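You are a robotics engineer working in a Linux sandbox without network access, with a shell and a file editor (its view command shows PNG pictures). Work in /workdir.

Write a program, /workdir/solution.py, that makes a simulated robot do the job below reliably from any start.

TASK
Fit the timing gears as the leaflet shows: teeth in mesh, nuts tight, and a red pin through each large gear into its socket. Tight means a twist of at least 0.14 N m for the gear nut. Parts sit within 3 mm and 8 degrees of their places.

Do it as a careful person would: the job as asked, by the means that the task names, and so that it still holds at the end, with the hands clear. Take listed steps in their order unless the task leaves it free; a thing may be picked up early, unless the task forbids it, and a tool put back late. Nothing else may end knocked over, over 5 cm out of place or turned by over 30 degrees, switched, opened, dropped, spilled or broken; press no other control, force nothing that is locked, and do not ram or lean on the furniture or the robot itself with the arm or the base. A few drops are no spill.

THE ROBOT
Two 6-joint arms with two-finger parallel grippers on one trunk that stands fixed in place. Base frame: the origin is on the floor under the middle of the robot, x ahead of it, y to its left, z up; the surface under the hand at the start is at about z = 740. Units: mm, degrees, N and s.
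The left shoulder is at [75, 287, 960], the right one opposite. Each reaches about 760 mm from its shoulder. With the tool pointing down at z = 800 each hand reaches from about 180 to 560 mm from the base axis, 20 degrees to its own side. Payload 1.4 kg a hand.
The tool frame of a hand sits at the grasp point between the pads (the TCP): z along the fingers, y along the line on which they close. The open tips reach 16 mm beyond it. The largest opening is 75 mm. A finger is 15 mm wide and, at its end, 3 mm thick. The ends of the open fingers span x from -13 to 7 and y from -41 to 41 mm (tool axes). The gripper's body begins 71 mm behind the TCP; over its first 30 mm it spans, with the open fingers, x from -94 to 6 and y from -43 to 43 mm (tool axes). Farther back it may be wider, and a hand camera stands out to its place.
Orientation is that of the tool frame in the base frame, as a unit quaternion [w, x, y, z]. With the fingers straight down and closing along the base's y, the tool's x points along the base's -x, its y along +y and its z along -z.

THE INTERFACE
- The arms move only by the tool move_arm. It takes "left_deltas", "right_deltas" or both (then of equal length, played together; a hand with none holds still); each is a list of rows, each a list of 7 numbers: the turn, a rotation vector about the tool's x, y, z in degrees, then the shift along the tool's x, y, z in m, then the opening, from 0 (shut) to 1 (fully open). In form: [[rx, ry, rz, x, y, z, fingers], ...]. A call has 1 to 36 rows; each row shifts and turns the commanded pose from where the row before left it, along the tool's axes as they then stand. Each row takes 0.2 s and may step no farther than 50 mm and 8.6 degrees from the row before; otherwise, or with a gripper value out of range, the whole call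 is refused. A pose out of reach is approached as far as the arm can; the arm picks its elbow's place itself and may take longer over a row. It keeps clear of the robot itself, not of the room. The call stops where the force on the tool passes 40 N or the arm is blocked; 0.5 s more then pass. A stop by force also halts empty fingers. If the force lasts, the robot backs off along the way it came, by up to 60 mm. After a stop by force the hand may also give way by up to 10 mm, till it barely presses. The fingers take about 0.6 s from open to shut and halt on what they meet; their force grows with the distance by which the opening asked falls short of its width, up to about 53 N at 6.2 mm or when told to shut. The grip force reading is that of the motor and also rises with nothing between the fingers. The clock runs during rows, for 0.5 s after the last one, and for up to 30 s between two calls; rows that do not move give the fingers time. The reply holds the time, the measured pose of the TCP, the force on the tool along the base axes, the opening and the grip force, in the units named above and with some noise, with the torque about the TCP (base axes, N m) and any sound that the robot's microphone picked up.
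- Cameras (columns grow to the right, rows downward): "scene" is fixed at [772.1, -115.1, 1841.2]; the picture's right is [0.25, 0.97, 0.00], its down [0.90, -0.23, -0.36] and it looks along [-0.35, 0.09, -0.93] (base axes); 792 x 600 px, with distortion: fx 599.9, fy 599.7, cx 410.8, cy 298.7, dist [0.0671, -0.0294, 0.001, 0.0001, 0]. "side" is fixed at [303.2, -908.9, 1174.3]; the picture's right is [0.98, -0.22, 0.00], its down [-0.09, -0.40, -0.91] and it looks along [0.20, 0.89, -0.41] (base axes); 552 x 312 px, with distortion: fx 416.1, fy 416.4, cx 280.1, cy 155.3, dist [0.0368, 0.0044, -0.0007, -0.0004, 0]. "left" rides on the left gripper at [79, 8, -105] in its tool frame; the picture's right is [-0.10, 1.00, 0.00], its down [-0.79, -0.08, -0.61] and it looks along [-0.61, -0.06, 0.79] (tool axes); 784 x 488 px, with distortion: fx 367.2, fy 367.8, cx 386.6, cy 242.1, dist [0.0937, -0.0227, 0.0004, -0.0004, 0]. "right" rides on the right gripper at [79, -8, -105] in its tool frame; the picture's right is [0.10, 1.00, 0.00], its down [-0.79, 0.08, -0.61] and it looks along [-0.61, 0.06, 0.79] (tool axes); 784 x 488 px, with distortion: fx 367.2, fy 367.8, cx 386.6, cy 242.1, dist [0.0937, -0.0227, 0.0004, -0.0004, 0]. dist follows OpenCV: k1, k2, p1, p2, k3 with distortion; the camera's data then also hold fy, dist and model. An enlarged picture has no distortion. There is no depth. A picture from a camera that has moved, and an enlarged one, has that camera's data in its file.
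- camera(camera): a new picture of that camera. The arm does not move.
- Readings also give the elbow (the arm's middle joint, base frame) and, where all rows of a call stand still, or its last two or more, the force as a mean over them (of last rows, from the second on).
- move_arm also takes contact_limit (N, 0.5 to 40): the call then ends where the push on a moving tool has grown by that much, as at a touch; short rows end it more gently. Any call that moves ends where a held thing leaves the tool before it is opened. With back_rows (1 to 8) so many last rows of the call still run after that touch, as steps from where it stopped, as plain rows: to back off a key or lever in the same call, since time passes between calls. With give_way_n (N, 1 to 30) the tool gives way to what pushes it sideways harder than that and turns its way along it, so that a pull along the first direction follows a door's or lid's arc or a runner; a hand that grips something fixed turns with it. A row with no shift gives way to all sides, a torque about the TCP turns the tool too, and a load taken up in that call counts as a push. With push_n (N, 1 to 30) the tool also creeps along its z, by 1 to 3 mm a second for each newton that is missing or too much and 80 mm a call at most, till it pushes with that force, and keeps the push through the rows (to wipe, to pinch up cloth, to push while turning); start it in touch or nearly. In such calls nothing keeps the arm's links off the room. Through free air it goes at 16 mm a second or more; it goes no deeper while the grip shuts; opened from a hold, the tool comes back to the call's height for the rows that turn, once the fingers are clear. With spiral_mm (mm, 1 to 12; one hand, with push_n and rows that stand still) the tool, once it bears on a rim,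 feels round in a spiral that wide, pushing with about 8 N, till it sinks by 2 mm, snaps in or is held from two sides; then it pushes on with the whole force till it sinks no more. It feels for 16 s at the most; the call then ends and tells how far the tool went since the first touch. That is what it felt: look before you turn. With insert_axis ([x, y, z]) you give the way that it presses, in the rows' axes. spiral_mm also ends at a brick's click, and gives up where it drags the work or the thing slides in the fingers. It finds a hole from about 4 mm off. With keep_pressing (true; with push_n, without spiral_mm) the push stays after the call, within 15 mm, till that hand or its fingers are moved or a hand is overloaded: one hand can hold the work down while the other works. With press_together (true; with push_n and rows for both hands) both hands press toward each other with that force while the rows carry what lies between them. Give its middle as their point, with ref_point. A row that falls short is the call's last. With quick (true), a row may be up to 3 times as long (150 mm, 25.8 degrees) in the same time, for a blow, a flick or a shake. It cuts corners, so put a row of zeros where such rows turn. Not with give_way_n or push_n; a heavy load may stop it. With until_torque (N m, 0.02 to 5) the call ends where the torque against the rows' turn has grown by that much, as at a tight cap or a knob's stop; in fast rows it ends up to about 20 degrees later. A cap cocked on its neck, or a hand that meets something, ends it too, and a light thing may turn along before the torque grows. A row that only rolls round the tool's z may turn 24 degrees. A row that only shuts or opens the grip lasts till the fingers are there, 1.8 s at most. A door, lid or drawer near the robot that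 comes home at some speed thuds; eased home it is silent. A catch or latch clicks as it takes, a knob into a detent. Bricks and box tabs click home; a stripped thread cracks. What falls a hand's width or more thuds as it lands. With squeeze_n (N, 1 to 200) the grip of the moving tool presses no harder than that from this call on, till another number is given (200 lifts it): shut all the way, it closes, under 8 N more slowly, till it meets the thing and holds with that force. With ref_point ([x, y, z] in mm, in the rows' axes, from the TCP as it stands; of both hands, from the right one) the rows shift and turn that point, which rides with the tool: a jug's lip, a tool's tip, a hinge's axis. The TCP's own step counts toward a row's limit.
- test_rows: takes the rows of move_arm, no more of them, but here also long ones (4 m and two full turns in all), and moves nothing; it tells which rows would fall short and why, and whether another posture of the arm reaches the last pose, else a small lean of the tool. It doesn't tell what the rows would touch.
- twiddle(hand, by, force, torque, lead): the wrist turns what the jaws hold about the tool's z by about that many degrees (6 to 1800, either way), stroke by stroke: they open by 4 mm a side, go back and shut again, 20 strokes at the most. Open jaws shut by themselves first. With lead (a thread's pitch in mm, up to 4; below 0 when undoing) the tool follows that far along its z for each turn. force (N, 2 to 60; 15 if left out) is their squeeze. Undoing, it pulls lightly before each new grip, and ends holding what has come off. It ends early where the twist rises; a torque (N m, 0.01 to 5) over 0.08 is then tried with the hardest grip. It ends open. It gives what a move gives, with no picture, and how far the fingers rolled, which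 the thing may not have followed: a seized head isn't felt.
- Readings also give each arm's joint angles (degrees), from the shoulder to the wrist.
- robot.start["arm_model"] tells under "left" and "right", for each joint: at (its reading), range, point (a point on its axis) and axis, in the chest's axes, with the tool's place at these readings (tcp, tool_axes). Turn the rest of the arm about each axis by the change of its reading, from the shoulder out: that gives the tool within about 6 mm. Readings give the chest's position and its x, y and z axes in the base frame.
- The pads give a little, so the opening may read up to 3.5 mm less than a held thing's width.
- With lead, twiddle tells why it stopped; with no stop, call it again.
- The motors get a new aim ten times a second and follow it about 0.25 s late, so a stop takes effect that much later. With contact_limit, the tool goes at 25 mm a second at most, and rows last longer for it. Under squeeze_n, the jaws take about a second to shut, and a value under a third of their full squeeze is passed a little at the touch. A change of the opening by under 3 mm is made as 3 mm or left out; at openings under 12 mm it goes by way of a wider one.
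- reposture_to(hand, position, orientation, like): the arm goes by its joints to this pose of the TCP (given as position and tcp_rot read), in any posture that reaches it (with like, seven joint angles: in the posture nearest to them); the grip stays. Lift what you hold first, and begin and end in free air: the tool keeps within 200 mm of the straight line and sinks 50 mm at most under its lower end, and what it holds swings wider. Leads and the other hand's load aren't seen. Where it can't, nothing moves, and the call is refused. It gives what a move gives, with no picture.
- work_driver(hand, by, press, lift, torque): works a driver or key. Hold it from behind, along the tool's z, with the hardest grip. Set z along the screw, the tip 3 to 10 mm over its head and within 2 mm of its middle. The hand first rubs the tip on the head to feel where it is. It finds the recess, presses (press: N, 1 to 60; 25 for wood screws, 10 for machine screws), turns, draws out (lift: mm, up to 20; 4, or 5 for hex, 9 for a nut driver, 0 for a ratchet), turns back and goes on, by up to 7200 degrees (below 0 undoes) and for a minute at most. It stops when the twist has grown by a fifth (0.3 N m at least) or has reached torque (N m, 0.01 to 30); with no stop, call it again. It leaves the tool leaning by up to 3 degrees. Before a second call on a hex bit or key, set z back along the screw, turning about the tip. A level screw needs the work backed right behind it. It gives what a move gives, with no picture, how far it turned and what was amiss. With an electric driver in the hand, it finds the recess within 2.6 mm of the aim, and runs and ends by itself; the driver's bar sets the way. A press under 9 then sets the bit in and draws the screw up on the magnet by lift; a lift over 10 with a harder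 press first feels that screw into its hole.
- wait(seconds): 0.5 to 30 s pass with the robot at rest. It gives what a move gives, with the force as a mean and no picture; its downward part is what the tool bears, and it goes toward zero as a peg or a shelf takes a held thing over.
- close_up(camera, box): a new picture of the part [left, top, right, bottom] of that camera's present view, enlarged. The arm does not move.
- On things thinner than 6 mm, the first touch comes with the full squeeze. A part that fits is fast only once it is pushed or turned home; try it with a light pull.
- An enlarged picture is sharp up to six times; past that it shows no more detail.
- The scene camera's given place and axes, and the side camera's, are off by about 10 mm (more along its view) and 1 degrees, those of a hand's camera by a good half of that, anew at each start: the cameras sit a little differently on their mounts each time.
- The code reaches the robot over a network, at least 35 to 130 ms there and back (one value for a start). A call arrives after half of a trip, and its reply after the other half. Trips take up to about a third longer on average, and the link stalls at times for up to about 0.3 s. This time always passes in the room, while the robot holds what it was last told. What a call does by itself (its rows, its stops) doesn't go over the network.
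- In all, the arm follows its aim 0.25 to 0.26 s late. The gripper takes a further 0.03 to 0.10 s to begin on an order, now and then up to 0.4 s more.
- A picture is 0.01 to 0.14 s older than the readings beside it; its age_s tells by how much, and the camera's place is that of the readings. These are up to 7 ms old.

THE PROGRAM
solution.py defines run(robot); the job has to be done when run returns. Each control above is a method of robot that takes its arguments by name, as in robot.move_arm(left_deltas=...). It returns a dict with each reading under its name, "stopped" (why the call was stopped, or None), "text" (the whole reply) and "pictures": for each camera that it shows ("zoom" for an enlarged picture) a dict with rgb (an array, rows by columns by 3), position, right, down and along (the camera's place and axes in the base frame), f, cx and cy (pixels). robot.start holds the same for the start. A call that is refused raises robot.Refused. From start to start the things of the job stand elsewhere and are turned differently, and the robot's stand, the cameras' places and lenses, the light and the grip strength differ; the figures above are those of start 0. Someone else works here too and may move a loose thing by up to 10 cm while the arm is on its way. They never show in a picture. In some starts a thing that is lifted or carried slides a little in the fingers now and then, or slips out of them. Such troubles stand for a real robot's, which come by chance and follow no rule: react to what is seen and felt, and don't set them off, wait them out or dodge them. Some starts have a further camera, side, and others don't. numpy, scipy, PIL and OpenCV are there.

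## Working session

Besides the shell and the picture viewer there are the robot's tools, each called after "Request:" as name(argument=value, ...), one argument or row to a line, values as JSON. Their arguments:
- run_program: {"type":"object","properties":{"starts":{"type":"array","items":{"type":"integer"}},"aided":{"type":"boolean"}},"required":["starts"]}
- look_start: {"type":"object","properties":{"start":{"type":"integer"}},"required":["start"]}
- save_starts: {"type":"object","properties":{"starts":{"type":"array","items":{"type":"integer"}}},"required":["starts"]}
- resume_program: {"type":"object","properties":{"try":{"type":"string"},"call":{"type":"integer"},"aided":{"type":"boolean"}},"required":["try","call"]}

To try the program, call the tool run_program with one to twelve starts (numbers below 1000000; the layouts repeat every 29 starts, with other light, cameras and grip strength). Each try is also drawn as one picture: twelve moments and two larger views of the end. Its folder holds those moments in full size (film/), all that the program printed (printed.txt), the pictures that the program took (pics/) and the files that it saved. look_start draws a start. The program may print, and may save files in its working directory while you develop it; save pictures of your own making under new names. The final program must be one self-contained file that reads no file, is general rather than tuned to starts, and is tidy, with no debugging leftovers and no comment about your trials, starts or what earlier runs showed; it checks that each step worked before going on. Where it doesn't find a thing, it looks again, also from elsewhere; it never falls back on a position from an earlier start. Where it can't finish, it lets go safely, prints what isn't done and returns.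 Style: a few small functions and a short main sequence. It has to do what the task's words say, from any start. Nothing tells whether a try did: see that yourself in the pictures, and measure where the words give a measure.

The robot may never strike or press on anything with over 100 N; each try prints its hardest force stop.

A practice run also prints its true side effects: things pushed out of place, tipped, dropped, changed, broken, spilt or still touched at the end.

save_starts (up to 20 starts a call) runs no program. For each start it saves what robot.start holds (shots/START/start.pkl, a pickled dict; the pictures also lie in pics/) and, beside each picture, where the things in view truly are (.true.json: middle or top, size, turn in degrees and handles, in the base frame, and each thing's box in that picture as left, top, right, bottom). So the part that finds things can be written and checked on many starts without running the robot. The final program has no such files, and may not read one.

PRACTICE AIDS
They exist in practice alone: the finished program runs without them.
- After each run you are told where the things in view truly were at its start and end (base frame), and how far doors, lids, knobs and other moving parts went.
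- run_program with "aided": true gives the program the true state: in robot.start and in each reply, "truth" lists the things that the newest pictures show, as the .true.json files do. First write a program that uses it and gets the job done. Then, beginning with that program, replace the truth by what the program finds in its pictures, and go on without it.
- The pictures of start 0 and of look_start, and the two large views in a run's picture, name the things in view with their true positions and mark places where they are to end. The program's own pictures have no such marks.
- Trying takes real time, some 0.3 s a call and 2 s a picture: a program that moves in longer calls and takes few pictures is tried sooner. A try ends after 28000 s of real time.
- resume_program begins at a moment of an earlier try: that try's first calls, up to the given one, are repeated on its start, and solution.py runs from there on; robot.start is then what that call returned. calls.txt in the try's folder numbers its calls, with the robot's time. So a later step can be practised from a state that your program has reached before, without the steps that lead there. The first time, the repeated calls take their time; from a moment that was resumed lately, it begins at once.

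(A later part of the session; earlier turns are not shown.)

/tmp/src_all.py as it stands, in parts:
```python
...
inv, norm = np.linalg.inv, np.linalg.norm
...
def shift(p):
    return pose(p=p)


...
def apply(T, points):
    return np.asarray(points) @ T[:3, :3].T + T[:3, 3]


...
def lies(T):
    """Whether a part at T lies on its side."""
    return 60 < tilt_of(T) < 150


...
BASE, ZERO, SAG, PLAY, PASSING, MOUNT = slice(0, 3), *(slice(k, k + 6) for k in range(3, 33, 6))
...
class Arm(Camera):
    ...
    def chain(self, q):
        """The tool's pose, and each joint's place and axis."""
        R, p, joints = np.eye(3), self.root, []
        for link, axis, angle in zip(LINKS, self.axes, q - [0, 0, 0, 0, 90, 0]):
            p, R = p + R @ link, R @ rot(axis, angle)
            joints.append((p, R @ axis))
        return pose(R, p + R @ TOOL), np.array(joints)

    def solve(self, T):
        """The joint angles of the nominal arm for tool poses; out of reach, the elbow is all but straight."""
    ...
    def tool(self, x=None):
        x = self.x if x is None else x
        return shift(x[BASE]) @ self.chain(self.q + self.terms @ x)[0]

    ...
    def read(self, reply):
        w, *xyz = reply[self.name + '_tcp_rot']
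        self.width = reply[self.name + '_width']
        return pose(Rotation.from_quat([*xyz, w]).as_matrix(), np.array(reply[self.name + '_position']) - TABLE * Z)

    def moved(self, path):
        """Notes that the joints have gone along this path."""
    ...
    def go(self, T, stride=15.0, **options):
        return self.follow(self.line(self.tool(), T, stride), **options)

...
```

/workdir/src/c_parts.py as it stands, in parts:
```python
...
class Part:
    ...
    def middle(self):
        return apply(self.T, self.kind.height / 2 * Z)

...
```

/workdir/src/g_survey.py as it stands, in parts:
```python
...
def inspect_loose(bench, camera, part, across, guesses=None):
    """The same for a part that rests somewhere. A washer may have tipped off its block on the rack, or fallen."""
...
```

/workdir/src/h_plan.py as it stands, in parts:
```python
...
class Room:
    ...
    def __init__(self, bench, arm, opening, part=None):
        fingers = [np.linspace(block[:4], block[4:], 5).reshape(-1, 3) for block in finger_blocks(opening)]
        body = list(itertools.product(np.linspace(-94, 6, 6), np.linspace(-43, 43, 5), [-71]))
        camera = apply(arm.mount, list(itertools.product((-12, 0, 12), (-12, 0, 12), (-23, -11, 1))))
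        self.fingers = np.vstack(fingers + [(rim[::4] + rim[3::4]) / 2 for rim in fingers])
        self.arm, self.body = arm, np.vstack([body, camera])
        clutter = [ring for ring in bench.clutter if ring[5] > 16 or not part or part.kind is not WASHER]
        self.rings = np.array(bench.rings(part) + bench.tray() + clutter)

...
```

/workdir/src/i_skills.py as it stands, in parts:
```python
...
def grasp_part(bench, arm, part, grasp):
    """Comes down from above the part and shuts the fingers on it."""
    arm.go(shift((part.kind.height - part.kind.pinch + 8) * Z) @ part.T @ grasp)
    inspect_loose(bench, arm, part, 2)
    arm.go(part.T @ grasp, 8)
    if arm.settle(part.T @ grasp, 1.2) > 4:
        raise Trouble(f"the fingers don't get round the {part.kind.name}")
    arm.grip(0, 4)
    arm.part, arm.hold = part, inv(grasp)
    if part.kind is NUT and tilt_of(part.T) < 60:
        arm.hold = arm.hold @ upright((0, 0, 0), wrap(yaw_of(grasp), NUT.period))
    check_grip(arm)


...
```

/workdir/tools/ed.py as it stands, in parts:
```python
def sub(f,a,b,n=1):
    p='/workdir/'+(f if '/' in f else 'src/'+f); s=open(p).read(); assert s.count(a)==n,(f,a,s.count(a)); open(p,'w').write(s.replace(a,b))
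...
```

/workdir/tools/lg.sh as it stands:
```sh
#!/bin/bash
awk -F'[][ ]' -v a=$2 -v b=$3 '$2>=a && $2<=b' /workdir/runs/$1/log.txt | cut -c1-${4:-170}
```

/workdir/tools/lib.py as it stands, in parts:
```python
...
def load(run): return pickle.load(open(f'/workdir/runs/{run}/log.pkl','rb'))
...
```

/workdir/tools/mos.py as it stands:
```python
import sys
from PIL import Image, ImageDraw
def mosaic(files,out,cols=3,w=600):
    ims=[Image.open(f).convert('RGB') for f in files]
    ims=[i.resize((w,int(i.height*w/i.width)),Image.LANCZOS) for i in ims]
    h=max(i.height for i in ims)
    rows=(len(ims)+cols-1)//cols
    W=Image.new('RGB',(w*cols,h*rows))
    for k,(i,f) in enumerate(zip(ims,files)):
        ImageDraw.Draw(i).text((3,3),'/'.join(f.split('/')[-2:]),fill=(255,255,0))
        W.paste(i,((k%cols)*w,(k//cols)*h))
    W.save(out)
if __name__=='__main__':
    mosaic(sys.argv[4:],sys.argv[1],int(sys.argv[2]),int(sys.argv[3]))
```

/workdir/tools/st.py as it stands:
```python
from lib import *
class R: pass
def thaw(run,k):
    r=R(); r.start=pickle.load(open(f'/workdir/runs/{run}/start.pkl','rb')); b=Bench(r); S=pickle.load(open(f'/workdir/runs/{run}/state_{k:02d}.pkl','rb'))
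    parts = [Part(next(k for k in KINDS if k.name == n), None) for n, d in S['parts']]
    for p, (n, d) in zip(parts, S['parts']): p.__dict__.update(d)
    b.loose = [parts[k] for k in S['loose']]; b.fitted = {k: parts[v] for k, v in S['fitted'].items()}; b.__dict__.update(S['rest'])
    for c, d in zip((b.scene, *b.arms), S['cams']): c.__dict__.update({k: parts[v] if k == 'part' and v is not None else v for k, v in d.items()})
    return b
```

View /workdir/runs/035_start12/film.png

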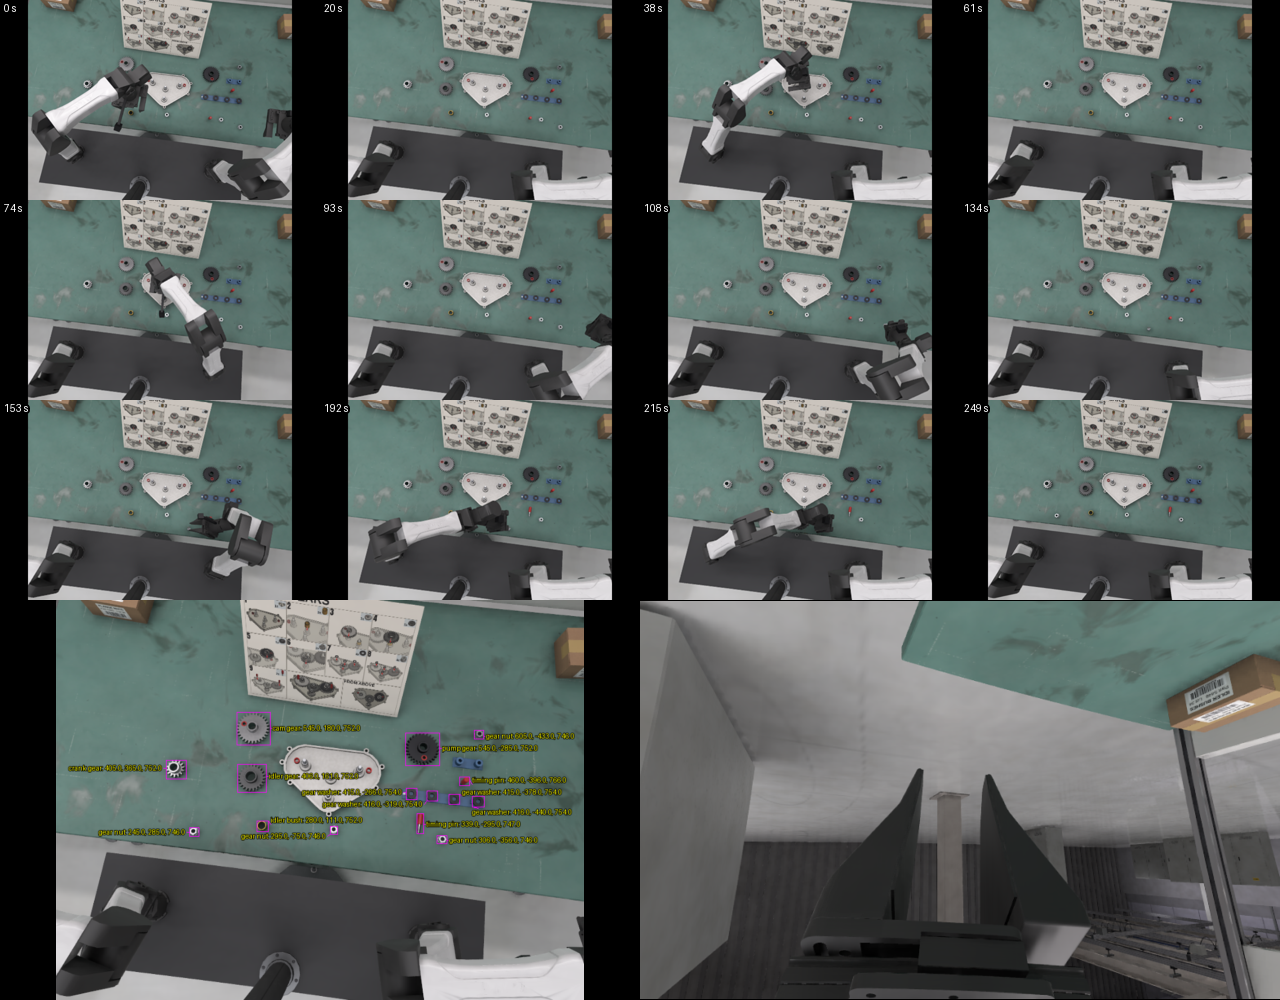

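```bash
cd /workdir/tools && cat > t2.py <<'E'
from st import *
b=thaw('035_start12',2); arm=b.arms[1]; start,L=load('035_start12')
for n in 117,120,121,122,123:
    name,_,k,r,_=L[n-1]
    if 'right_position' not in r: continue
    T=arm.read(r); arm.moved([arm.solve(T)]); Tt=arm.tool(); J=arm.chain(arm.q)[1][:,0]+arm.x[BASE]
    print(n,name,arm.q,'tool',Tt[:3,3],'z',Tt[:3,2],'x',Tt[:3,0],'F',r['right_wrist_force'],'M',r['right_ft_torque'])
    print('   joints',J[2],J[3],J[4],'cam',(Tt@arm.mount)[:3,3], 'rear',apply(Tt,[(-94,-43,-71),(-94,43,-71),(-94,43,-101)]).ravel())
E
python3 t2.py; ls ../runs/035_start12/film; python3 -c "
from PIL import Image
im=Image.open('/workdir/runs/035_start12/film/'+sorted(__import__('os').listdir('/workdir/runs/035_start12/film'))[8]); print(im.size)"
```

```text
117 move_arm [-12.19  35.3  140.54  33.22  53.23  73.24] tool [ 237.33 -211.26   42.07] z [-0.19  0.69 -0.7 ] x [0.2  0.72 0.66] F [-0.6, 0.9, 0.6] M [-0.02, 0.04, -0.01]
   joints [ 213.66 -343.9   435.5 ] [ 289.51 -360.29  195.49] [ 254.32 -352.69  130.72] cam [ 265.41 -227.11  169.49] rear [ 190.53 -327.6    40.85  273.3  -328.86   17.52  278.87 -349.64   38.44]
120 move_arm [-14.93  40.79 137.45  36.61  48.5   68.36] tool [ 240.96 -212.44   44.11] z [-0.18  0.77 -0.61] x [0.23 0.64 0.74] F [-1.3, -6.3, 24.4] M [-2.91, -0.59, -0.23]
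   joints [ 230.94 -357.05  419.93] [ 296.15 -374.44  176.89] [ 255.24 -363.53  116.08] cam [ 270.23 -243.11  168.53] rear [ 190.97 -326.67   30.73  273.36 -327.47    6.1   278.64 -350.58   24.49]
121 move_arm [-15.05  41.19 137.41  37.26  48.07  67.88] tool [ 239.23 -211.67   45.23] z [-0.18  0.78 -0.6 ] x [0.23 0.63 0.74] F [-1.2, -11.0, 31.9] M [-3.77, -0.8, -0.32]
   joints [ 232.21 -357.78  418.7 ] [ 295.9  -374.9   175.24] [ 253.98 -363.63  115.18] cam [ 269.54 -243.89  169.01] rear [ 189.03 -325.68   30.88  271.2  -326.25    5.53  276.61 -349.58   23.59]
122 move_arm [-15.54  41.38 136.94  39.52  47.    67.39] tool [ 239.19 -211.47   50.99] z [-0.18  0.8  -0.58] x [0.26 0.61 0.75] F [0.7, -0.3, 1.2] M [0.03, 0.0, 0.0]
   joints [ 232.39 -359.57  418.14] [ 297.08 -377.56  175.  ] [ 253.28 -365.38  116.48] cam [ 271.73 -247.35  173.18] rear [ 187.06 -324.36   34.78  268.65 -325.38    7.61  274.12 -349.26   24.93]
123 move_arm [-15.64  41.8  136.49  40.67  46.72  67.  ] tool [ 238.83 -211.29   52.49] z [-0.19  0.8  -0.57] x [0.27 0.6  0.76] F [0.6, -0.2, 1.3] M [0.05, 0.02, -0.02]
   joints [ 233.68 -360.28  416.86] [ 298.5  -378.43  173.77] [ 253.64 -365.87  116.15] cam [ 272.83 -248.47  173.89] rear [ 186.43 -323.99   35.74  267.68 -324.76    7.57  273.35 -348.82   24.57]
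00_0s.png
01_20s.png
02_38s.png
03_61s.png
04_74s.png
05_93s.png
06_108s.png
07_134s.png
08_153s.png
09_192s.png
10_215s.png
11_249s.png
(640, 400)
```

```bash
cd /workdir/tools && python3 - <<'E'
from ed import *
sub('i_skills.py','''    arm.go(shift((part.kind.height - part.kind.pinch + 8) * Z) @ part.T @ grasp)
    inspect_loose(bench, arm, part, 2)
''','''    planned, middle = part.T @ grasp, part.middle()
    arm.go(shift((part.kind.height - part.kind.pinch + 8) * Z) @ planned)
    inspect_loose(bench, arm, part, 2)
    if lies(part.T):  # how it is rolled doesn't matter
        grasp = inv(part.T) @ shift(part.middle() - middle) @ planned
''')
sub('h_plan.py','np.linspace(-43, 43, 5), [-71]))','np.linspace(-43, 43, 5), (-71, -101)))')
E
cd ..; tools/build.sh z wrap.py; cp -r src src_036
```

```text
(no output)
```

Request:
run_program(
  starts=[33,29,32,37,38,40,41,42,43,44,45,48],
)

```text
start 33: the program ran to its end; ended at 2740 s after 1771 calls; force stops 0; side effects: none; picture: runs/036_start33/film.png
truly, at the start (base frame, mm): idler bush middle [387.0, 170.0, 752.0], turned 155.0 degrees; idler gear middle [638.0, 451.0, 752.0], turned -5.0 degrees; gear washer middle [565.0, -216.0, 754.0], turned -90.0 degrees; crank gear middle [697.0, 355.0, 752.0], turned -37.0 degrees; gear washer middle [565.0, -272.0, 754.0], turned -90.0 degrees; cam gear middle [422.0, 270.0, 752.0], turned 96.0 degrees; gear washer middle [565.0, -328.0, 754.0], turned -90.0 degrees; pump gear middle [671.0, -244.0, 752.0], turned -145.0 degrees; gear washer middle [565.0, -384.0, 754.0], turned -90.0 degrees; timing pin middle [485.0, -300.0, 766.0], turned -95.0 degrees; timing pin middle [420.0, -262.0, 766.0], turned 155.0 degrees; gear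 nut middle [762.0, -149.0, 746.0], turned 151.0 degrees; gear nut middle [400.0, 0.0, 746.0], turned -141.0 degrees; gear nut middle [413.0, -63.0, 746.0], turned 28.0 degrees; gear nut middle [721.0, -100.0, 746.0], turned 143.0 degrees; timing case middle [575.0, 2.0, 771.0], turned -90.0 degrees
truly, at the end (base frame, mm): idler bush middle [580.0, -1.0, 770.0], turned 136.0 degrees; idler gear middle [580.0, -1.0, 770.0], turned -43.0 degrees; gear washer middle [606.0, 71.0, 784.0], turned -61.0 degrees; crank gear middle [524.0, 0.0, 770.0], turned -59.0 degrees; gear washer middle [580.0, -1.0, 784.0], turned -109.0 degrees; cam gear middle [607.0, 71.0, 770.0], turned 67.0 degrees; gear washer middle [605.0, -73.0, 784.0], turned -71.0 degrees; pump gear middle [605.0, -74.0, 770.0], turned -74.0 degrees; gear washer middle [524.0, -1.0, 784.0], turned -59.0 degrees; timing pin middle [613.0, -99.0, 774.0], turned -55.0 degrees; timing pin middle [618.0, 96.0, 774.0], turned -155.0 degrees; gear nut middle [606.0, -73.0, 793.0], turned 145.0 degrees; gear nut middle [524.0, 0.0, 793.0], turned -130.0 degrees; gear nut middle [580.0, -1.0, 793.0], turned -11.0 degrees; gear nut middle [607.0, 71.0, 793.0], turned 121.0 degrees
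T7[414] the washer is not in the grip
T16[1472] the nut is not where it should be
end 20 calls 1771 real 4093

start 29: the program ran to its end; ended at 2067 s after 1258 calls; force stops 0; side effects: none; picture: runs/036_start29/film.png
truly, at the start (base frame, mm): idler bush middle [323.0, 100.0, 752.0], turned 169.0 degrees; idler gear middle [454.0, 524.0, 752.0], turned 163.0 degrees; gear washer middle [465.0, -166.0, 754.0], turned -90.0 degrees; crank gear middle [344.0, 425.0, 752.0], turned -1.0 degrees; gear washer middle [465.0, -222.0, 754.0], turned -90.0 degrees; cam gear middle [501.0, 278.0, 752.0], turned 61.0 degrees; gear washer middle [465.0, -278.0, 754.0], turned -90.0 degrees; pump gear middle [591.0, -187.0, 752.0], turned -115.0 degrees; gear washer middle [465.0, -334.0, 754.0], turned -90.0 degrees; timing pin middle [699.0, -402.0, 766.0], turned -101.0 degrees; timing pin middle [396.0, -121.0, 766.0], turned 157.0 degrees; gear nut middle [359.0, -167.0, 746.0], turned 82.0 degrees; gear nut middle [407.0, -268.0, 746.0], turned 20.0 degrees; gear nut middle [703.0, -186.0, 746.0], turned 102.0 degrees; gear nut middle [425.0, -386.0, 746.0], turned 141.0 degrees
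truly, at the end (base frame, mm): idler bush middle [480.0, 49.0, 770.0], turned 155.0 degrees; idler gear middle [480.0, 50.0, 770.0], turned 113.0 degrees; gear washer middle [506.0, 121.0, 784.0], turned -52.0 degrees; crank gear middle [424.0, 50.0, 770.0], turned -57.0 degrees; gear washer middle [479.0, 50.0, 784.0], turned -51.0 degrees; cam gear middle [506.0, 122.0, 770.0], turned 67.0 degrees; gear washer middle [506.0, -24.0, 784.0], turned -61.0 degrees; pump gear middle [506.0, -23.0, 770.0], turned -73.0 degrees; gear washer middle [424.0, 49.0, 784.0], turned -48.0 degrees; timing pin middle [513.0, -49.0, 774.0], turned -12.0 degrees; timing pin middle [517.0, 146.0, 774.0], turned -113.0 degrees; gear nut middle [506.0, 122.0, 793.0], turned 123.0 degrees; gear nut middle [506.0, -23.0, 793.0], turned 51.0 degrees; gear nut middle [480.0, 49.0, 793.0], turned 111.0 degrees; gear nut middle [424.0, 50.0, 793.0], turned -179.0 degrees
T1[77] the bush is not where it should be
end 20 calls 1258 real 2946

start 32: the program ran to its end; ended at 1898 s after 1269 calls; force stops 0; side effects: none; picture: runs/036_start32/film.png
truly, at the start (base frame, mm): idler bush middle [319.0, 77.0, 752.0], turned 133.0 degrees; idler gear middle [569.0, 343.0, 752.0], turned 172.0 degrees; gear washer middle [415.0, -316.0, 754.0], turned -90.0 degrees; crank gear middle [341.0, 273.0, 752.0], turned 162.0 degrees; gear washer middle [415.0, -372.0, 754.0], turned -90.0 degrees; cam gear middle [485.0, 131.0, 752.0], turned -7.0 degrees; gear washer middle [415.0, -428.0, 754.0], turned -90.0 degrees; pump gear middle [571.0, -358.0, 752.0], turned 180.0 degrees; gear washer middle [415.0, -484.0, 754.0], turned -90.0 degrees; timing pin middle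 [569.0, -170.0, 766.0], turned -127.0 degrees; timing pin middle [698.0, -426.0, 766.0], turned -27.0 degrees; gear nut middle [334.0, -459.0, 746.0], turned -52.0 degrees; gear nut middle [324.0, -299.0, 746.0], turned -152.0 degrees; gear nut middle [277.0, -516.0, 746.0], turned 179.0 degrees; gear nut middle [486.0, -277.0, 746.0], turned -60.0 degrees; timing case middle [425.0, -98.0, 771.0], turned -90.0 degrees
truly, at the end (base frame, mm): idler bush middle [430.0, -100.0, 770.0], turned 111.0 degrees; idler gear middle [430.0, -100.0, 770.0], turned 128.0 degrees; gear washer middle [457.0, -29.0, 784.0], turned -60.0 degrees; crank gear middle [374.0, -100.0, 770.0], turned 124.0 degrees; gear washer middle [430.0, -101.0, 784.0], turned -60.0 degrees; cam gear middle [457.0, -28.0, 770.0], turned 67.0 degrees; gear washer middle [456.0, -172.0, 784.0], turned -70.0 degrees; pump gear middle [456.0, -172.0, 770.0], turned -72.0 degrees; gear washer middle [375.0, -100.0, 784.0], turned -62.0 degrees; timing pin middle [467.0, -3.0, 774.0], turned -77.0 degrees; timing pin middle [464.0, -198.0, 774.0], turned -86.0 degrees; gear nut middle [456.0, -172.0, 793.0], turned -17.0 degrees; gear nut middle [430.0, -100.0, 793.0], turned -130.0 degrees; gear nut middle [374.0, -100.0, 793.0], turned -128.0 degrees; gear nut middle [457.0, -28.0, 793.0], turned -68.0 degrees
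end 20 calls 1269 real 2639

start 37: the program ran to its end; ended at 2387 s after 1529 calls; force stops 0; side effects: none; picture: runs/036_start37/film.png
truly, at the start (base frame, mm): idler bush middle [575.0, 196.0, 752.0], turned -33.0 degrees; idler gear middle [334.0, 129.0, 752.0], turned -118.0 degrees; gear washer middle [466.0, -312.0, 754.0], turned -94.0 degrees; crank gear middle [310.0, 267.0, 752.0], turned 84.0 degrees; gear washer middle [465.0, -372.0, 754.0], turned -90.0 degrees; cam gear middle [472.0, 195.0, 752.0], turned 0.0 degrees; gear washer middle [465.0, -428.0, 754.0], turned -90.0 degrees; pump gear middle [605.0, -365.0, 752.0], turned -60.0 degrees; gear washer middle [466.0, -476.0, 754.0], turned -89.0 degrees; timing pin middle [527.0, -527.0, 766.0], turned 67.0 degrees; timing pin middle [344.0, -353.0, 766.0], turned 77.0 degrees; gear nut middle [304.0, -1.0, 746.0], turned -98.0 degrees; gear nut middle [314.0, -231.0, 746.0], turned 50.0 degrees; gear nut middle [323.0, -308.0, 746.0], turned -67.0 degrees; gear nut middle [737.0, -452.0, 746.0], turned -88.0 degrees; timing case middle [475.0, -98.0, 771.0], turned -90.0 degrees
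truly, at the end (base frame, mm): idler bush middle [480.0, -100.0, 770.0], turned -65.0 degrees; idler gear middle [480.0, -100.0, 770.0], turned -152.0 degrees; gear washer middle [506.0, -28.0, 784.0], turned -68.0 degrees; crank gear middle [424.0, -100.0, 770.0], turned 95.0 degrees; gear washer middle [479.0, -101.0, 784.0], turned -60.0 degrees; cam gear middle [506.0, -28.0, 770.0], turned 67.0 degrees; gear washer middle [505.0, -173.0, 784.0], turned -116.0 degrees; pump gear middle [506.0, -172.0, 770.0], turned -74.0 degrees; gear washer middle [423.0, -100.0, 784.0], turned -59.0 degrees; timing pin middle [513.0, -198.0, 774.0], turned 49.0 degrees; timing pin middle [517.0, -3.0, 774.0], turned 127.0 degrees; gear nut middle [424.0, -100.0, 793.0], turned 52.0 degrees; gear nut middle [506.0, -28.0, 793.0], turned 51.0 degrees; gear nut middle [480.0, -100.0, 793.0], turned -69.0 degrees; gear nut middle [506.0, -172.0, 793.0], turned -79.0 degrees
T4[409] no hand can take the large gear to its place
T8[618] the washer is not in the grip
T10[721] the nut is not in the grip
T10[802] the nut is not in the grip
end 20 calls 1529 real 3159

start 38: the program ran to its end; ended at 2194 s after 1362 calls; force stops 0; side effects: none; picture: runs/036_start38/film.png
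truly, at the start (base frame, mm): idler bush middle [288.0, 29.0, 752.0], turned -114.0 degrees; idler gear middle [708.0, 426.0, 752.0], turned 19.0 degrees; gear washer middle [465.0, -166.0, 754.0], turned -90.0 degrees; crank gear middle [311.0, -76.0, 752.0], turned 79.0 degrees; gear washer middle [466.0, -214.0, 754.0], turned -90.0 degrees; cam gear middle [439.0, 328.0, 752.0], turned 172.0 degrees; gear washer middle [465.0, -278.0, 754.0], turned -90.0 degrees; pump gear middle [589.0, -471.0, 752.0], turned 5.0 degrees; gear washer middle [465.0, -334.0, 754.0], turned -90.0 degrees; timing pin middle [679.0, -342.0, 766.0], turned 126.0 degrees; timing pin middle [355.0, -449.0, 766.0], turned 107.0 degrees; gear nut middle [311.0, -158.0, 746.0], turned -126.0 degrees; gear nut middle [341.0, -335.0, 746.0], turned 50.0 degrees; gear nut middle [527.0, -336.0, 746.0], turned -77.0 degrees; gear nut middle [421.0, -333.0, 746.0], turned 168.0 degrees; timing case middle [475.0, 52.0, 771.0], turned -90.0 degrees
truly, at the end (base frame, mm): idler bush middle [480.0, 50.0, 770.0], turned -104.0 degrees; idler gear middle [480.0, 50.0, 770.0], turned 4.0 degrees; gear washer middle [507.0, 122.0, 784.0], turned -109.0 degrees; crank gear middle [423.0, 50.0, 770.0], turned 122.0 degrees; gear washer middle [479.0, 50.0, 784.0], turned -52.0 degrees; cam gear middle [506.0, 122.0, 770.0], turned 67.0 degrees; gear washer middle [505.0, -23.0, 784.0], turned -61.0 degrees; pump gear middle [505.0, -22.0, 770.0], turned -73.0 degrees; gear washer middle [424.0, 50.0, 784.0], turned -38.0 degrees; timing pin middle [516.0, 147.0, 774.0], turned -123.0 degrees; timing pin middle [513.0, -48.0, 774.0], turned -142.0 degrees; gear nut middle [506.0, 122.0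, 793.0], turned -116.0 degrees; gear nut middle [424.0, 50.0, 793.0], turned 74.0 degrees; gear nut middle [506.0, -22.0, 793.0], turned -71.0 degrees; gear nut middle [479.0, 50.0, 793.0], turned -180.0 degrees
T3[242] the idler gear doesn't go in
end 20 calls 1362 real 2932

start 40: the program ran to its end; ended at 2151 s after 1374 calls; force stops 0; side effects: none; picture: runs/036_start40/film.png
truly, at the start (base frame, mm): idler bush middle [438.0, 288.0, 752.0], turned 116.0 degrees; idler gear middle [604.0, 517.0, 752.0], turned -18.0 degrees; gear washer middle [415.0, -116.0, 754.0], turned -90.0 degrees; crank gear middle [602.0, 121.0, 752.0], turned 4.0 degrees; gear washer middle [415.0, -174.0, 754.0], turned -90.0 degrees; cam gear middle [395.0, 394.0, 752.0], turned -168.0 degrees; gear washer middle [415.0, -228.0, 754.0], turned -90.0 degrees; pump gear middle [534.0, -163.0, 752.0], turned -78.0 degrees; gear washer middle [415.0, -284.0, 754.0], turned -90.0 degrees; timing pin middle [577.0, -304.0, 766.0], turned 105.0 degrees; timing pin middle [623.0, -111.0, 766.0], turned -153.0 degrees; gear nut middle [283.0, 213.0, 746.0], turned 86.0 degrees; gear nut middle [288.0, -136.0, 746.0], turned -167.0 degrees; gear nut middle [271.0, 119.0, 746.0], turned -82.0 degrees; gear nut middle [261.0, -273.0, 746.0], turned 131.0 degrees; timing case middle [425.0, 102.0, 771.0], turned -90.0 degrees
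truly, at the end (base frame, mm): idler bush middle [430.0, 100.0, 770.0], turned 85.0 degrees; idler gear middle [430.0, 100.0, 770.0], turned -60.0 degrees; gear washer middle [456.0, 173.0, 784.0], turned -57.0 degrees; crank gear middle [374.0, 100.0, 770.0], turned -4.0 degrees; gear washer middle [430.0, 100.0, 784.0], turned -39.0 degrees; cam gear middle [456.0, 173.0, 770.0], turned 66.0 degrees; gear washer middle [456.0, 28.0, 784.0], turned -51.0 degrees; pump gear middle [456.0, 28.0, 770.0], turned -72.0 degrees; gear washer middle [374.0, 100.0, 784.0], turned -81.0 degrees; timing pin middle [464.0, 2.0, 774.0], turned -178.0 degrees; timing pin middle [467.0, 197.0, 774.0], turned -24.0 degrees; gear nut middle [456.0, 173.0, 793.0], turned 121.0 degrees; gear nut middle [456.0, 28.0, 793.0], turned -177.0 degrees; gear nut middle [430.0, 100.0, 793.0], turned -66.0 degrees; gear nut middle [374.0, 100.0, 793.0], turned -110.0 degrees
T2[175] the large gear is not where it should be
T3[331] the idler gear is not in the grip
T9[609] the washer is not where it should be
end 20 calls 1374 real 2806

start 41: the program ran to its end; ended at 1759 s after 1147 calls; force stops 0; side effects: none; picture: runs/036_start41/film.png
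truly, at the start (base frame, mm): idler bush middle [280.0, 111.0, 752.0], turned 55.0 degrees; idler gear middle [406.0, 161.0, 752.0], turned -68.0 degrees; gear washer middle [415.0, -266.0, 754.0], turned -90.0 degrees; crank gear middle [405.0, 365.0, 752.0], turned 6.0 degrees; gear washer middle [416.0, -319.0, 754.0], turned -91.0 degrees; cam gear middle [545.0, 180.0, 752.0], turned 72.0 degrees; gear washer middle [415.0, -378.0, 754.0], turned -90.0 degrees; pump gear middle [545.0, -285.0, 752.0], turned -166.0 degrees; gear washer middle [416.0, -440.0, 754.0], turned -87.0 degrees; timing pin middle [460.0, -396.0, 766.0], turned -2.0 degrees; timing pin middle [302.0, -294.0, 766.0], turned -149.0 degrees; gear nut middle [306.0, -356.0, 746.0], turned -115.0 degrees; gear nut middle [295.0, -75.0, 746.0], turned 146.0 degrees; gear nut middle [281.0, -454.0, 746.0], turned 166.0 degrees; gear nut middle [605.0, -433.0, 746.0], turned -91.0 degrees; timing case middle [425.0, -48.0, 771.0], turned -90.0 degrees
truly, at the end (base frame, mm): idler bush middle [429.0, -50.0, 770.0], turned 22.0 degrees; idler gear middle [430.0, -50.0, 770.0], turned -91.0 degrees; gear washer middle [455.0, 21.0, 784.0], turned -48.0 degrees; crank gear middle [373.0, -50.0, 770.0], turned -4.0 degrees; gear washer middle [429.0, -51.0, 784.0], turned -61.0 degrees; cam gear middle [455.0, 22.0, 770.0], turned 67.0 degrees; gear washer middle [455.0, -123.0, 784.0], turned -71.0 degrees; pump gear middle [456.0, -123.0, 770.0], turned -71.0 degrees; gear washer middle [374.0, -51.0, 784.0], turned -43.0 degrees; timing pin middle [464.0, -148.0, 774.0], turned -61.0 degrees; timing pin middle [466.0, 46.0, 774.0], turned -118.0 degrees; gear nut middle [429.0, -50.0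, 793.0], turned -9.0 degrees; gear nut middle [456.0, 22.0, 793.0], turned 161.0 degrees; gear nut middle [373.0, -50.0, 793.0], turned -117.0 degrees; gear nut middle [456.0, -123.0, 793.0], turned -94.0 degrees
T12[658] the nut is not where it should be
end 20 calls 1147 real 2528

start 42: the program ran to its end; ended at 1839 s after 1117 calls; force stops 0; side effects: none; picture: runs/036_start42/film.png
truly, at the start (base frame, mm): idler bush middle [288.0, 170.0, 752.0], turned 137.0 degrees; idler gear middle [565.0, 350.0, 752.0], turned 111.0 degrees; gear washer middle [415.0, -159.0, 754.0], turned -93.0 degrees; crank gear middle [330.0, 259.0, 752.0], turned 77.0 degrees; gear washer middle [415.0, -222.0, 754.0], turned -90.0 degrees; cam gear middle [378.0, 400.0, 752.0], turned 177.0 degrees; gear washer middle [415.0, -278.0, 754.0], turned -90.0 degrees; pump gear middle [661.0, -232.0, 752.0], turned -2.0 degrees; gear washer middle [415.0, -334.0, 754.0], turned -90.0 degrees; timing pin middle [640.0, -349.0, 766.0], turned -48.0 degrees; timing pin middle [230.0, -327.0, 766.0], turned -19.0 degrees; gear nut middle [293.0, -22.0, 746.0], turned -71.0 degrees; gear nut middle [269.0, 55.0, 746.0], turned 26.0 degrees; gear nut middle [595.0, -336.0, 746.0], turned 152.0 degrees; gear nut middle [257.0, -70.0, 746.0], turned 129.0 degrees; timing case middle [425.0, 52.0, 771.0], turned -90.0 degrees
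truly, at the end (base frame, mm): idler bush middle [430.0, 50.0, 770.0], turned 134.0 degrees; idler gear middle [430.0, 50.0, 770.0], turned 65.0 degrees; gear washer middle [456.0, 122.0, 784.0], turned -56.0 degrees; crank gear middle [374.0, 50.0, 770.0], turned 73.0 degrees; gear washer middle [430.0, 49.0, 784.0], turned -50.0 degrees; cam gear middle [456.0, 122.0, 770.0], turned 67.0 degrees; gear washer middle [456.0, -23.0, 784.0], turned -61.0 degrees; pump gear middle [456.0, -23.0, 770.0], turned -72.0 degrees; gear washer middle [374.0, 49.0, 784.0], turned -39.0 degrees; timing pin middle [467.0, 146.0, 774.0], turned 141.0 degrees; timing pin middle [464.0, -49.0, 774.0], turned -90.0 degrees; gear nut middle [430.0, 50.0, 793.0], turned -66.0 degrees; gear nut middle [456.0, 122.0, 793.0], turned 60.0 degrees; gear nut middle [374.0, 50.0, 793.0], turned -166.0 degrees; gear nut middle [456.0, -23.0, 793.0], turned 160.0 degrees
end 20 calls 1117 real 2548

start 43: the program ran to its end; ended at 1562 s after 1154 calls; force stops 0; side effects: none; picture: runs/036_start43/film.png
truly, at the start (base frame, mm): idler bush middle [582.0, 374.0, 752.0], turned -60.0 degrees; idler gear middle [553.0, 143.0, 752.0], turned 22.0 degrees; gear washer middle [465.0, -316.0, 754.0], turned -90.0 degrees; crank gear middle [352.0, 244.0, 752.0], turned -173.0 degrees; gear washer middle [465.0, -372.0, 754.0], turned -90.0 degrees; cam gear middle [306.0, -3.0, 752.0], turned 3.0 degrees; gear washer middle [465.0, -428.0, 754.0], turned -90.0 degrees; pump gear middle [610.0, -348.0, 752.0], turned 151.0 degrees; gear washer middle [465.0, -484.0, 754.0], turned -90.0 degrees; timing pin middle [627.0, -465.0, 766.0], turned -172.0 degrees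; timing pin middle [408.0, -319.0, 766.0], turned 95.0 degrees; gear nut middle [343.0, -118.0, 746.0], turned -32.0 degrees; gear nut middle [469.0, -572.0, 746.0], turned 90.0 degrees; gear nut middle [392.0, -388.0, 746.0], turned -118.0 degrees; gear nut middle [373.0, -510.0, 746.0], turned 5.0 degrees; timing case middle [475.0, -98.0, 771.0], turned -90.0 degrees
truly, at the end (base frame, mm): idler bush middle [480.0, -100.0, 770.0], turned -112.0 degrees; idler gear middle [480.0, -101.0, 770.0], turned -13.0 degrees; gear washer middle [505.0, -28.0, 784.0], turned -60.0 degrees; crank gear middle [424.0, -100.0, 770.0], turned 150.0 degrees; gear washer middle [479.0, -101.0, 784.0], turned -70.0 degrees; cam gear middle [506.0, -28.0, 770.0], turned 67.0 degrees; gear washer middle [505.0, -173.0, 784.0], turned -82.0 degrees; pump gear middle [505.0, -173.0, 770.0], turned -72.0 degrees; gear washer middle [424.0, -101.0, 784.0], turned -2.0 degrees; timing pin middle [627.0, -465.0, 766.0], turned -172.0 degrees; timing pin middle [408.0, -319.0, 766.0], turned 95.0 degrees; gear nut middle [506.0, -28.0, 793.0], turned -68.0 degrees; gear nut middle [601.0, -248.0, 749.0], turned 100.0 degrees; gear nut middle [479.0, -100.0, 793.0], turned -78.0 degrees; gear nut middle [505.0, -172.0, 793.0], turned 8.0 degrees
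T1[80] the bush is not in the grip
T1[116] the bush is not where it should be
T4[355] the pump gear is out by a tooth
T16[1059] the nut is not in the grip
T16[1079] no hand can take the nut to its place
T16[1098] no hand can take the nut to its place
T16[1117] no hand can take the nut to its place
T16[1136] no hand can take the nut to its place
T16[1154] no hand can take the nut to its place
Stopped because no hand can take the nut to its place. Not done: start nut crank, tighten nut crank, fit pin cam, fit pin pump.
end 17 calls 1154 real 2167

start 44: the program ran to its end; ended at 1948 s after 1214 calls; force stops 0; side effects: none; picture: runs/036_start44/film.png
truly, at the start (base frame, mm): idler bush middle [528.0, 211.0, 752.0], turned -115.0 degrees; idler gear middle [631.0, 315.0, 752.0], turned -113.0 degrees; gear washer middle [465.0, -216.0, 754.0], turned -90.0 degrees; crank gear middle [569.0, 422.0, 752.0], turned 150.0 degrees; gear washer middle [465.0, -268.0, 754.0], turned -89.0 degrees; cam gear middle [375.0, 227.0, 752.0], turned 9.0 degrees; gear washer middle [465.0, -328.0, 754.0], turned -90.0 degrees; pump gear middle [689.0, -275.0, 752.0], turned -96.0 degrees; gear washer middle [465.0, -384.0, 754.0], turned -90.0 degrees; timing pin middle [645.0, -61.0, 766.0], turned 150.0 degrees; timing pin middle [360.0, -397.0, 766.0], turned 14.0 degrees; gear nut middle [609.0, -229.0, 746.0], turned -84.0 degrees; gear nut middle [354.0, -216.0, 746.0], turned -77.0 degrees; gear nut middle [548.0, -499.0, 746.0], turned -127.0 degrees; gear nut middle [384.0, -286.0, 746.0], turned 15.0 degrees; timing case middle [475.0, 2.0, 771.0], turned -90.0 degrees
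truly, at the end (base frame, mm): idler bush middle [479.0, 0.0, 770.0], turned -146.0 degrees; idler gear middle [480.0, 0.0, 770.0], turned -152.0 degrees; gear washer middle [505.0, 72.0, 784.0], turned -51.0 degrees; crank gear middle [423.0, 0.0, 770.0], turned 121.0 degrees; gear washer middle [479.0, -1.0, 784.0], turned -50.0 degrees; cam gear middle [506.0, 72.0, 770.0], turned 66.0 degrees; gear washer middle [506.0, -72.0, 784.0], turned -61.0 degrees; pump gear middle [505.0, -73.0, 770.0], turned -73.0 degrees; gear washer middle [423.0, -1.0, 784.0], turned -49.0 degrees; timing pin middle [517.0, 97.0, 774.0], turned -111.0 degrees; timing pin middle [513.0, -99.0, 774.0], turned -45.0 degrees; gear nut middle [506.0, 72.0, 793.0], turned -59.0 degrees; gear nut middle [479.0, 0.0, 793.0], turned -59.0 degrees; gear nut middle [423.0, 0.0, 793.0], turned -60.0 degrees; gear nut middle [505.0, -72.0, 793.0], turned 43.0 degrees
end 20 calls 1214 real 2757

start 45: the program ran to its end; ended at 1968 s after 1236 calls; force stops 0; side effects: none; picture: runs/036_start45/film.png
truly, at the start (base frame, mm): idler bush middle [470.0, 180.0, 752.0], turned 151.0 degrees; idler gear middle [609.0, 329.0, 752.0], turned 139.0 degrees; gear washer middle [465.0, -266.0, 754.0], turned -90.0 degrees; crank gear middle [388.0, 235.0, 752.0], turned -165.0 degrees; gear washer middle [465.0, -322.0, 754.0], turned -90.0 degrees; cam gear middle [566.0, 162.0, 752.0], turned 6.0 degrees; gear washer middle [465.0, -378.0, 754.0], turned -90.0 degrees; pump gear middle [310.0, -147.0, 752.0], turned 177.0 degrees; gear washer middle [465.0, -434.0, 754.0], turned -90.0 degrees; timing pin middle [603.0, -123.0, 766.0], turned -49.0 degrees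; timing pin middle [305.0, -401.0, 766.0], turned -124.0 degrees; gear nut middle [676.0, -166.0, 746.0], turned 140.0 degrees; gear nut middle [377.0, -310.0, 746.0], turned 70.0 degrees; gear nut middle [632.0, -184.0, 746.0], turned 58.0 degrees; gear nut middle [394.0, -255.0, 746.0], turned 172.0 degrees; timing case middle [475.0, -48.0, 771.0], turned -90.0 degrees
truly, at the end (base frame, mm): idler bush middle [479.0, -50.0, 770.0], turned 124.0 degrees; idler gear middle [480.0, -51.0, 770.0], turned 96.0 degrees; gear washer middle [506.0, 22.0, 784.0], turned -51.0 degrees; crank gear middle [423.0, -51.0, 770.0], turned -156.0 degrees; gear washer middle [480.0, -51.0, 784.0], turned -59.0 degrees; cam gear middle [505.0, 22.0, 770.0], turned 68.0 degrees; gear washer middle [506.0, -123.0, 784.0], turned -70.0 degrees; pump gear middle [506.0, -122.0, 770.0], turned -70.0 degrees; gear washer middle [424.0, -51.0, 784.0], turned -61.0 degrees; timing pin middle [516.0, 47.0, 774.0], turned -8.0 degrees; timing pin middle [515.0, -148.0, 774.0], turned -144.0 degrees; gear nut middle [506.0, -122.0, 793.0], turned 100.0 degrees; gear nut middle [424.0, -51.0, 793.0], turned 108.0 degrees; gear nut middle [505.0, 22.0, 793.0], turned 53.0 degrees; gear nut middle [479.0, -50.0, 793.0], turned 172.0 degrees
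end 20 calls 1236 real 2845

start 48: the program ran to its end; ended at 2303 s after 1489 calls; force stops 0; side effects: none; picture: runs/036_start48/film.png
truly, at the start (base frame, mm): idler bush middle [549.0, 387.0, 752.0], turned 148.0 degrees; idler gear middle [480.0, 165.0, 752.0], turned 120.0 degrees; gear washer middle [515.0, -266.0, 754.0], turned -90.0 degrees; crank gear middle [358.0, 63.0, 752.0], turned -138.0 degrees; gear washer middle [515.0, -322.0, 754.0], turned -90.0 degrees; cam gear middle [608.0, 199.0, 752.0], turned -164.0 degrees; gear washer middle [515.0, -378.0, 754.0], turned -90.0 degrees; pump gear middle [746.0, -368.0, 752.0], turned 146.0 degrees; gear washer middle [515.0, -436.0, 754.0], turned -89.0 degrees; timing pin middle [412.0, -452.0, 766.0], turned 149.0 degrees; timing pin middle [665.0, -273.0, 766.0], turned 113.0 degrees; gear nut middle [451.0, -329.0, 746.0], turned -3.0 degrees; gear nut middle [383.0, -63.0, 746.0], turned -45.0 degrees; gear nut middle [447.0, -380.0, 746.0], turned -1.0 degrees; gear nut middle [570.0, -305.0, 746.0], turned 84.0 degrees; timing case middle [525.0, -48.0, 771.0], turned -90.0 degrees
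truly, at the end (base frame, mm): idler bush middle [530.0, -51.0, 770.0], turned 79.0 degrees; idler gear middle [530.0, -51.0, 770.0], turned 100.0 degrees; gear washer middle [556.0, 21.0, 784.0], turned -62.0 degrees; crank gear middle [474.0, -51.0, 770.0], turned -168.0 degrees; gear washer middle [529.0, -52.0, 784.0], turned -61.0 degrees; cam gear middle [556.0, 21.0, 770.0], turned 65.0 degrees; gear washer middle [556.0, -124.0, 784.0], turned -71.0 degrees; pump gear middle [556.0, -124.0, 770.0], turned -75.0 degrees; gear washer middle [474.0, -51.0, 784.0], turned -58.0 degrees; timing pin middle [563.0, -150.0, 774.0], turned -122.0 degrees; timing pin middle [567.0, 46.0, 774.0], turned 153.0 degrees; gear nut middle [556.0, -123.0, 793.0], turned 37.0 degrees; gear nut middle [556.0, 21.0, 793.0], turned -19.0 degrees; gear nut middle [474.0, -51.0, 793.0], turned 49.0 degrees; gear nut middle [530.0, -51.0, 793.0], turned 108.0 degrees
T1[76] the bush is not where it should be
end 20 calls 1489 real 3338
```

```bash
cd /workdir/tools; ./lg.sh 036_start43 1040 1080 200 | grep -v "inspect scene .*case:" | head -40; cat > t.py <<'E'
from st import *
b=thaw('036_start43',16)
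print([ (p.kind.name,p.T[:3,3]) for p in b.loose])
E
python3 t.py; python3 mos.py ../pics/a.png 2 700 ../runs/036_start43/ov/1079_1.jpg ../runs/036_start43/film/11*
```

```text
[1040 t1493]  inspect right nut@(509.0 -178.5 46.7 y38.2 t0.5) 0.74 case:(25.9 -71.9 46.7 y38.0 t0.5)
[1041 t1495]  ===== 16 start_nut crank real 2019 cpu 53
[1041 t1495]  > bring  nut 
[1041 t1495]   plan_drawing None
[1041 t1495]   plan_move right pick (471.1 -573.2 20.8 y-60.1 t164.0) goal (427.3 -106.7 55.5 y90.1 t0.0) tool (424.2 -108.5 76.3 y30.1 t164.0) direct True
[1045 t1503]   inspect right nut@(470.3 -582.1 0.1 y0.7 t0.0) 0.73
[1045 t1503]   plan_drawing None
[1045 t1503]   plan_move right pick (468.4 -579.0 20.9 y-59.3 t164.0) goal (427.3 -106.7 55.5 y90.1 t0.0) tool (424.2 -108.5 76.3 y30.1 t164.0) direct True
[1047 t1504]   inspect right nut@(469.5 -583.0 0.2 y0.8 t0.0) 0.80
[1051 t1508]   inspect right nut@(469.9 -582.3 0.2 y0.8 t0.1) 0.73
[1055 t1512]   grasp_part width 15.9 off [-0.21  0.36  0.2  -0.05  0.01 -0.04]
[1058 t1515]   held 0.81 moved [ 0.44 -0.13 -1.04  0.88 -0.84 -0.12]
[1059 t1519]   !! stopped in row 16 (right hand): the held thing left the tool; the commanded pose is now the measured one
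[1059 t1519]   TROUBLE in check_grip the nut is not in the grip
[1059 t1519]  FAILED the nut is not in the grip
[1059 t1519]  > free_hands 
[1062 t1528]  > search 
[1062 t1528]   > survey 
[1063 t1528]    inspect scene pin@(412.3 -324.4 -0.0 y0.0 t0.0) 0.78
[1064 t1528]    inspect scene pin@(630.6 -469.6 -0.0 y0.0 t0.0) 0.74
[1065 t1528]    poor fit 0.09 (482.0 -311.8 79.1 y60.1 t0.1)
[1065 t1528]    TROUBLE in inspect the nut is not where it should be
[1074 t1528]    poor fit 0.29 (626.3 -491.2 0.0 y48.0 t0.0)
[1074 t1528]    TROUBLE in inspect the nut is not where it should be
[1075 t1528]    poor fit 0.24 (399.6 -340.6 0.0 y12.0 t0.0)
[1075 t1528]    TROUBLE in inspect the nut is not where it should be
[1076 t1528]    poor fit 0.28 (603.8 -256.5 0.0 y24.0 t0.0)
[1076 t1528]    TROUBLE in inspect the nut is not where it should be
[1077 t1528]    poor fit 0.25 (604.6 -244.4 0.0 y36.0 t0.0)
[1077 t1528]    TROUBLE in inspect the nut is not where it should be
[1078 t1528]    poor fit 0.38 (576.0 -486.8 0.0 y30.0 t0.0)
[1078 t1528]    TROUBLE in inspect the nut is not where it should be
[1079 t1528]    inspect scene nut@(410.4 -337.4 10.0 y-121.1 t92.3) 0.71
[1079 t1528]   survey missing [] clutter 399 places 182 shades [np.float64(1.6), np.float64(0.6)]
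[1079 t1528]  > bring  nut 
[1079 t1528]   plan_drawing None
[1079 t1528]   TROUBLE in plan_move no hand can take the nut to its place
[1079 t1528]  FAILED no hand can take the nut to its place
[1079 t1528]  > free_hands 
[1079 t1528]  > search 
[('pin', array([ 412.29, -324.41,   -0.  ])), ('pin', array([ 630.62, -469.62,   -0.  ])), ('nut', array([ 472.9 , -576.31,    0.  ]))]
```

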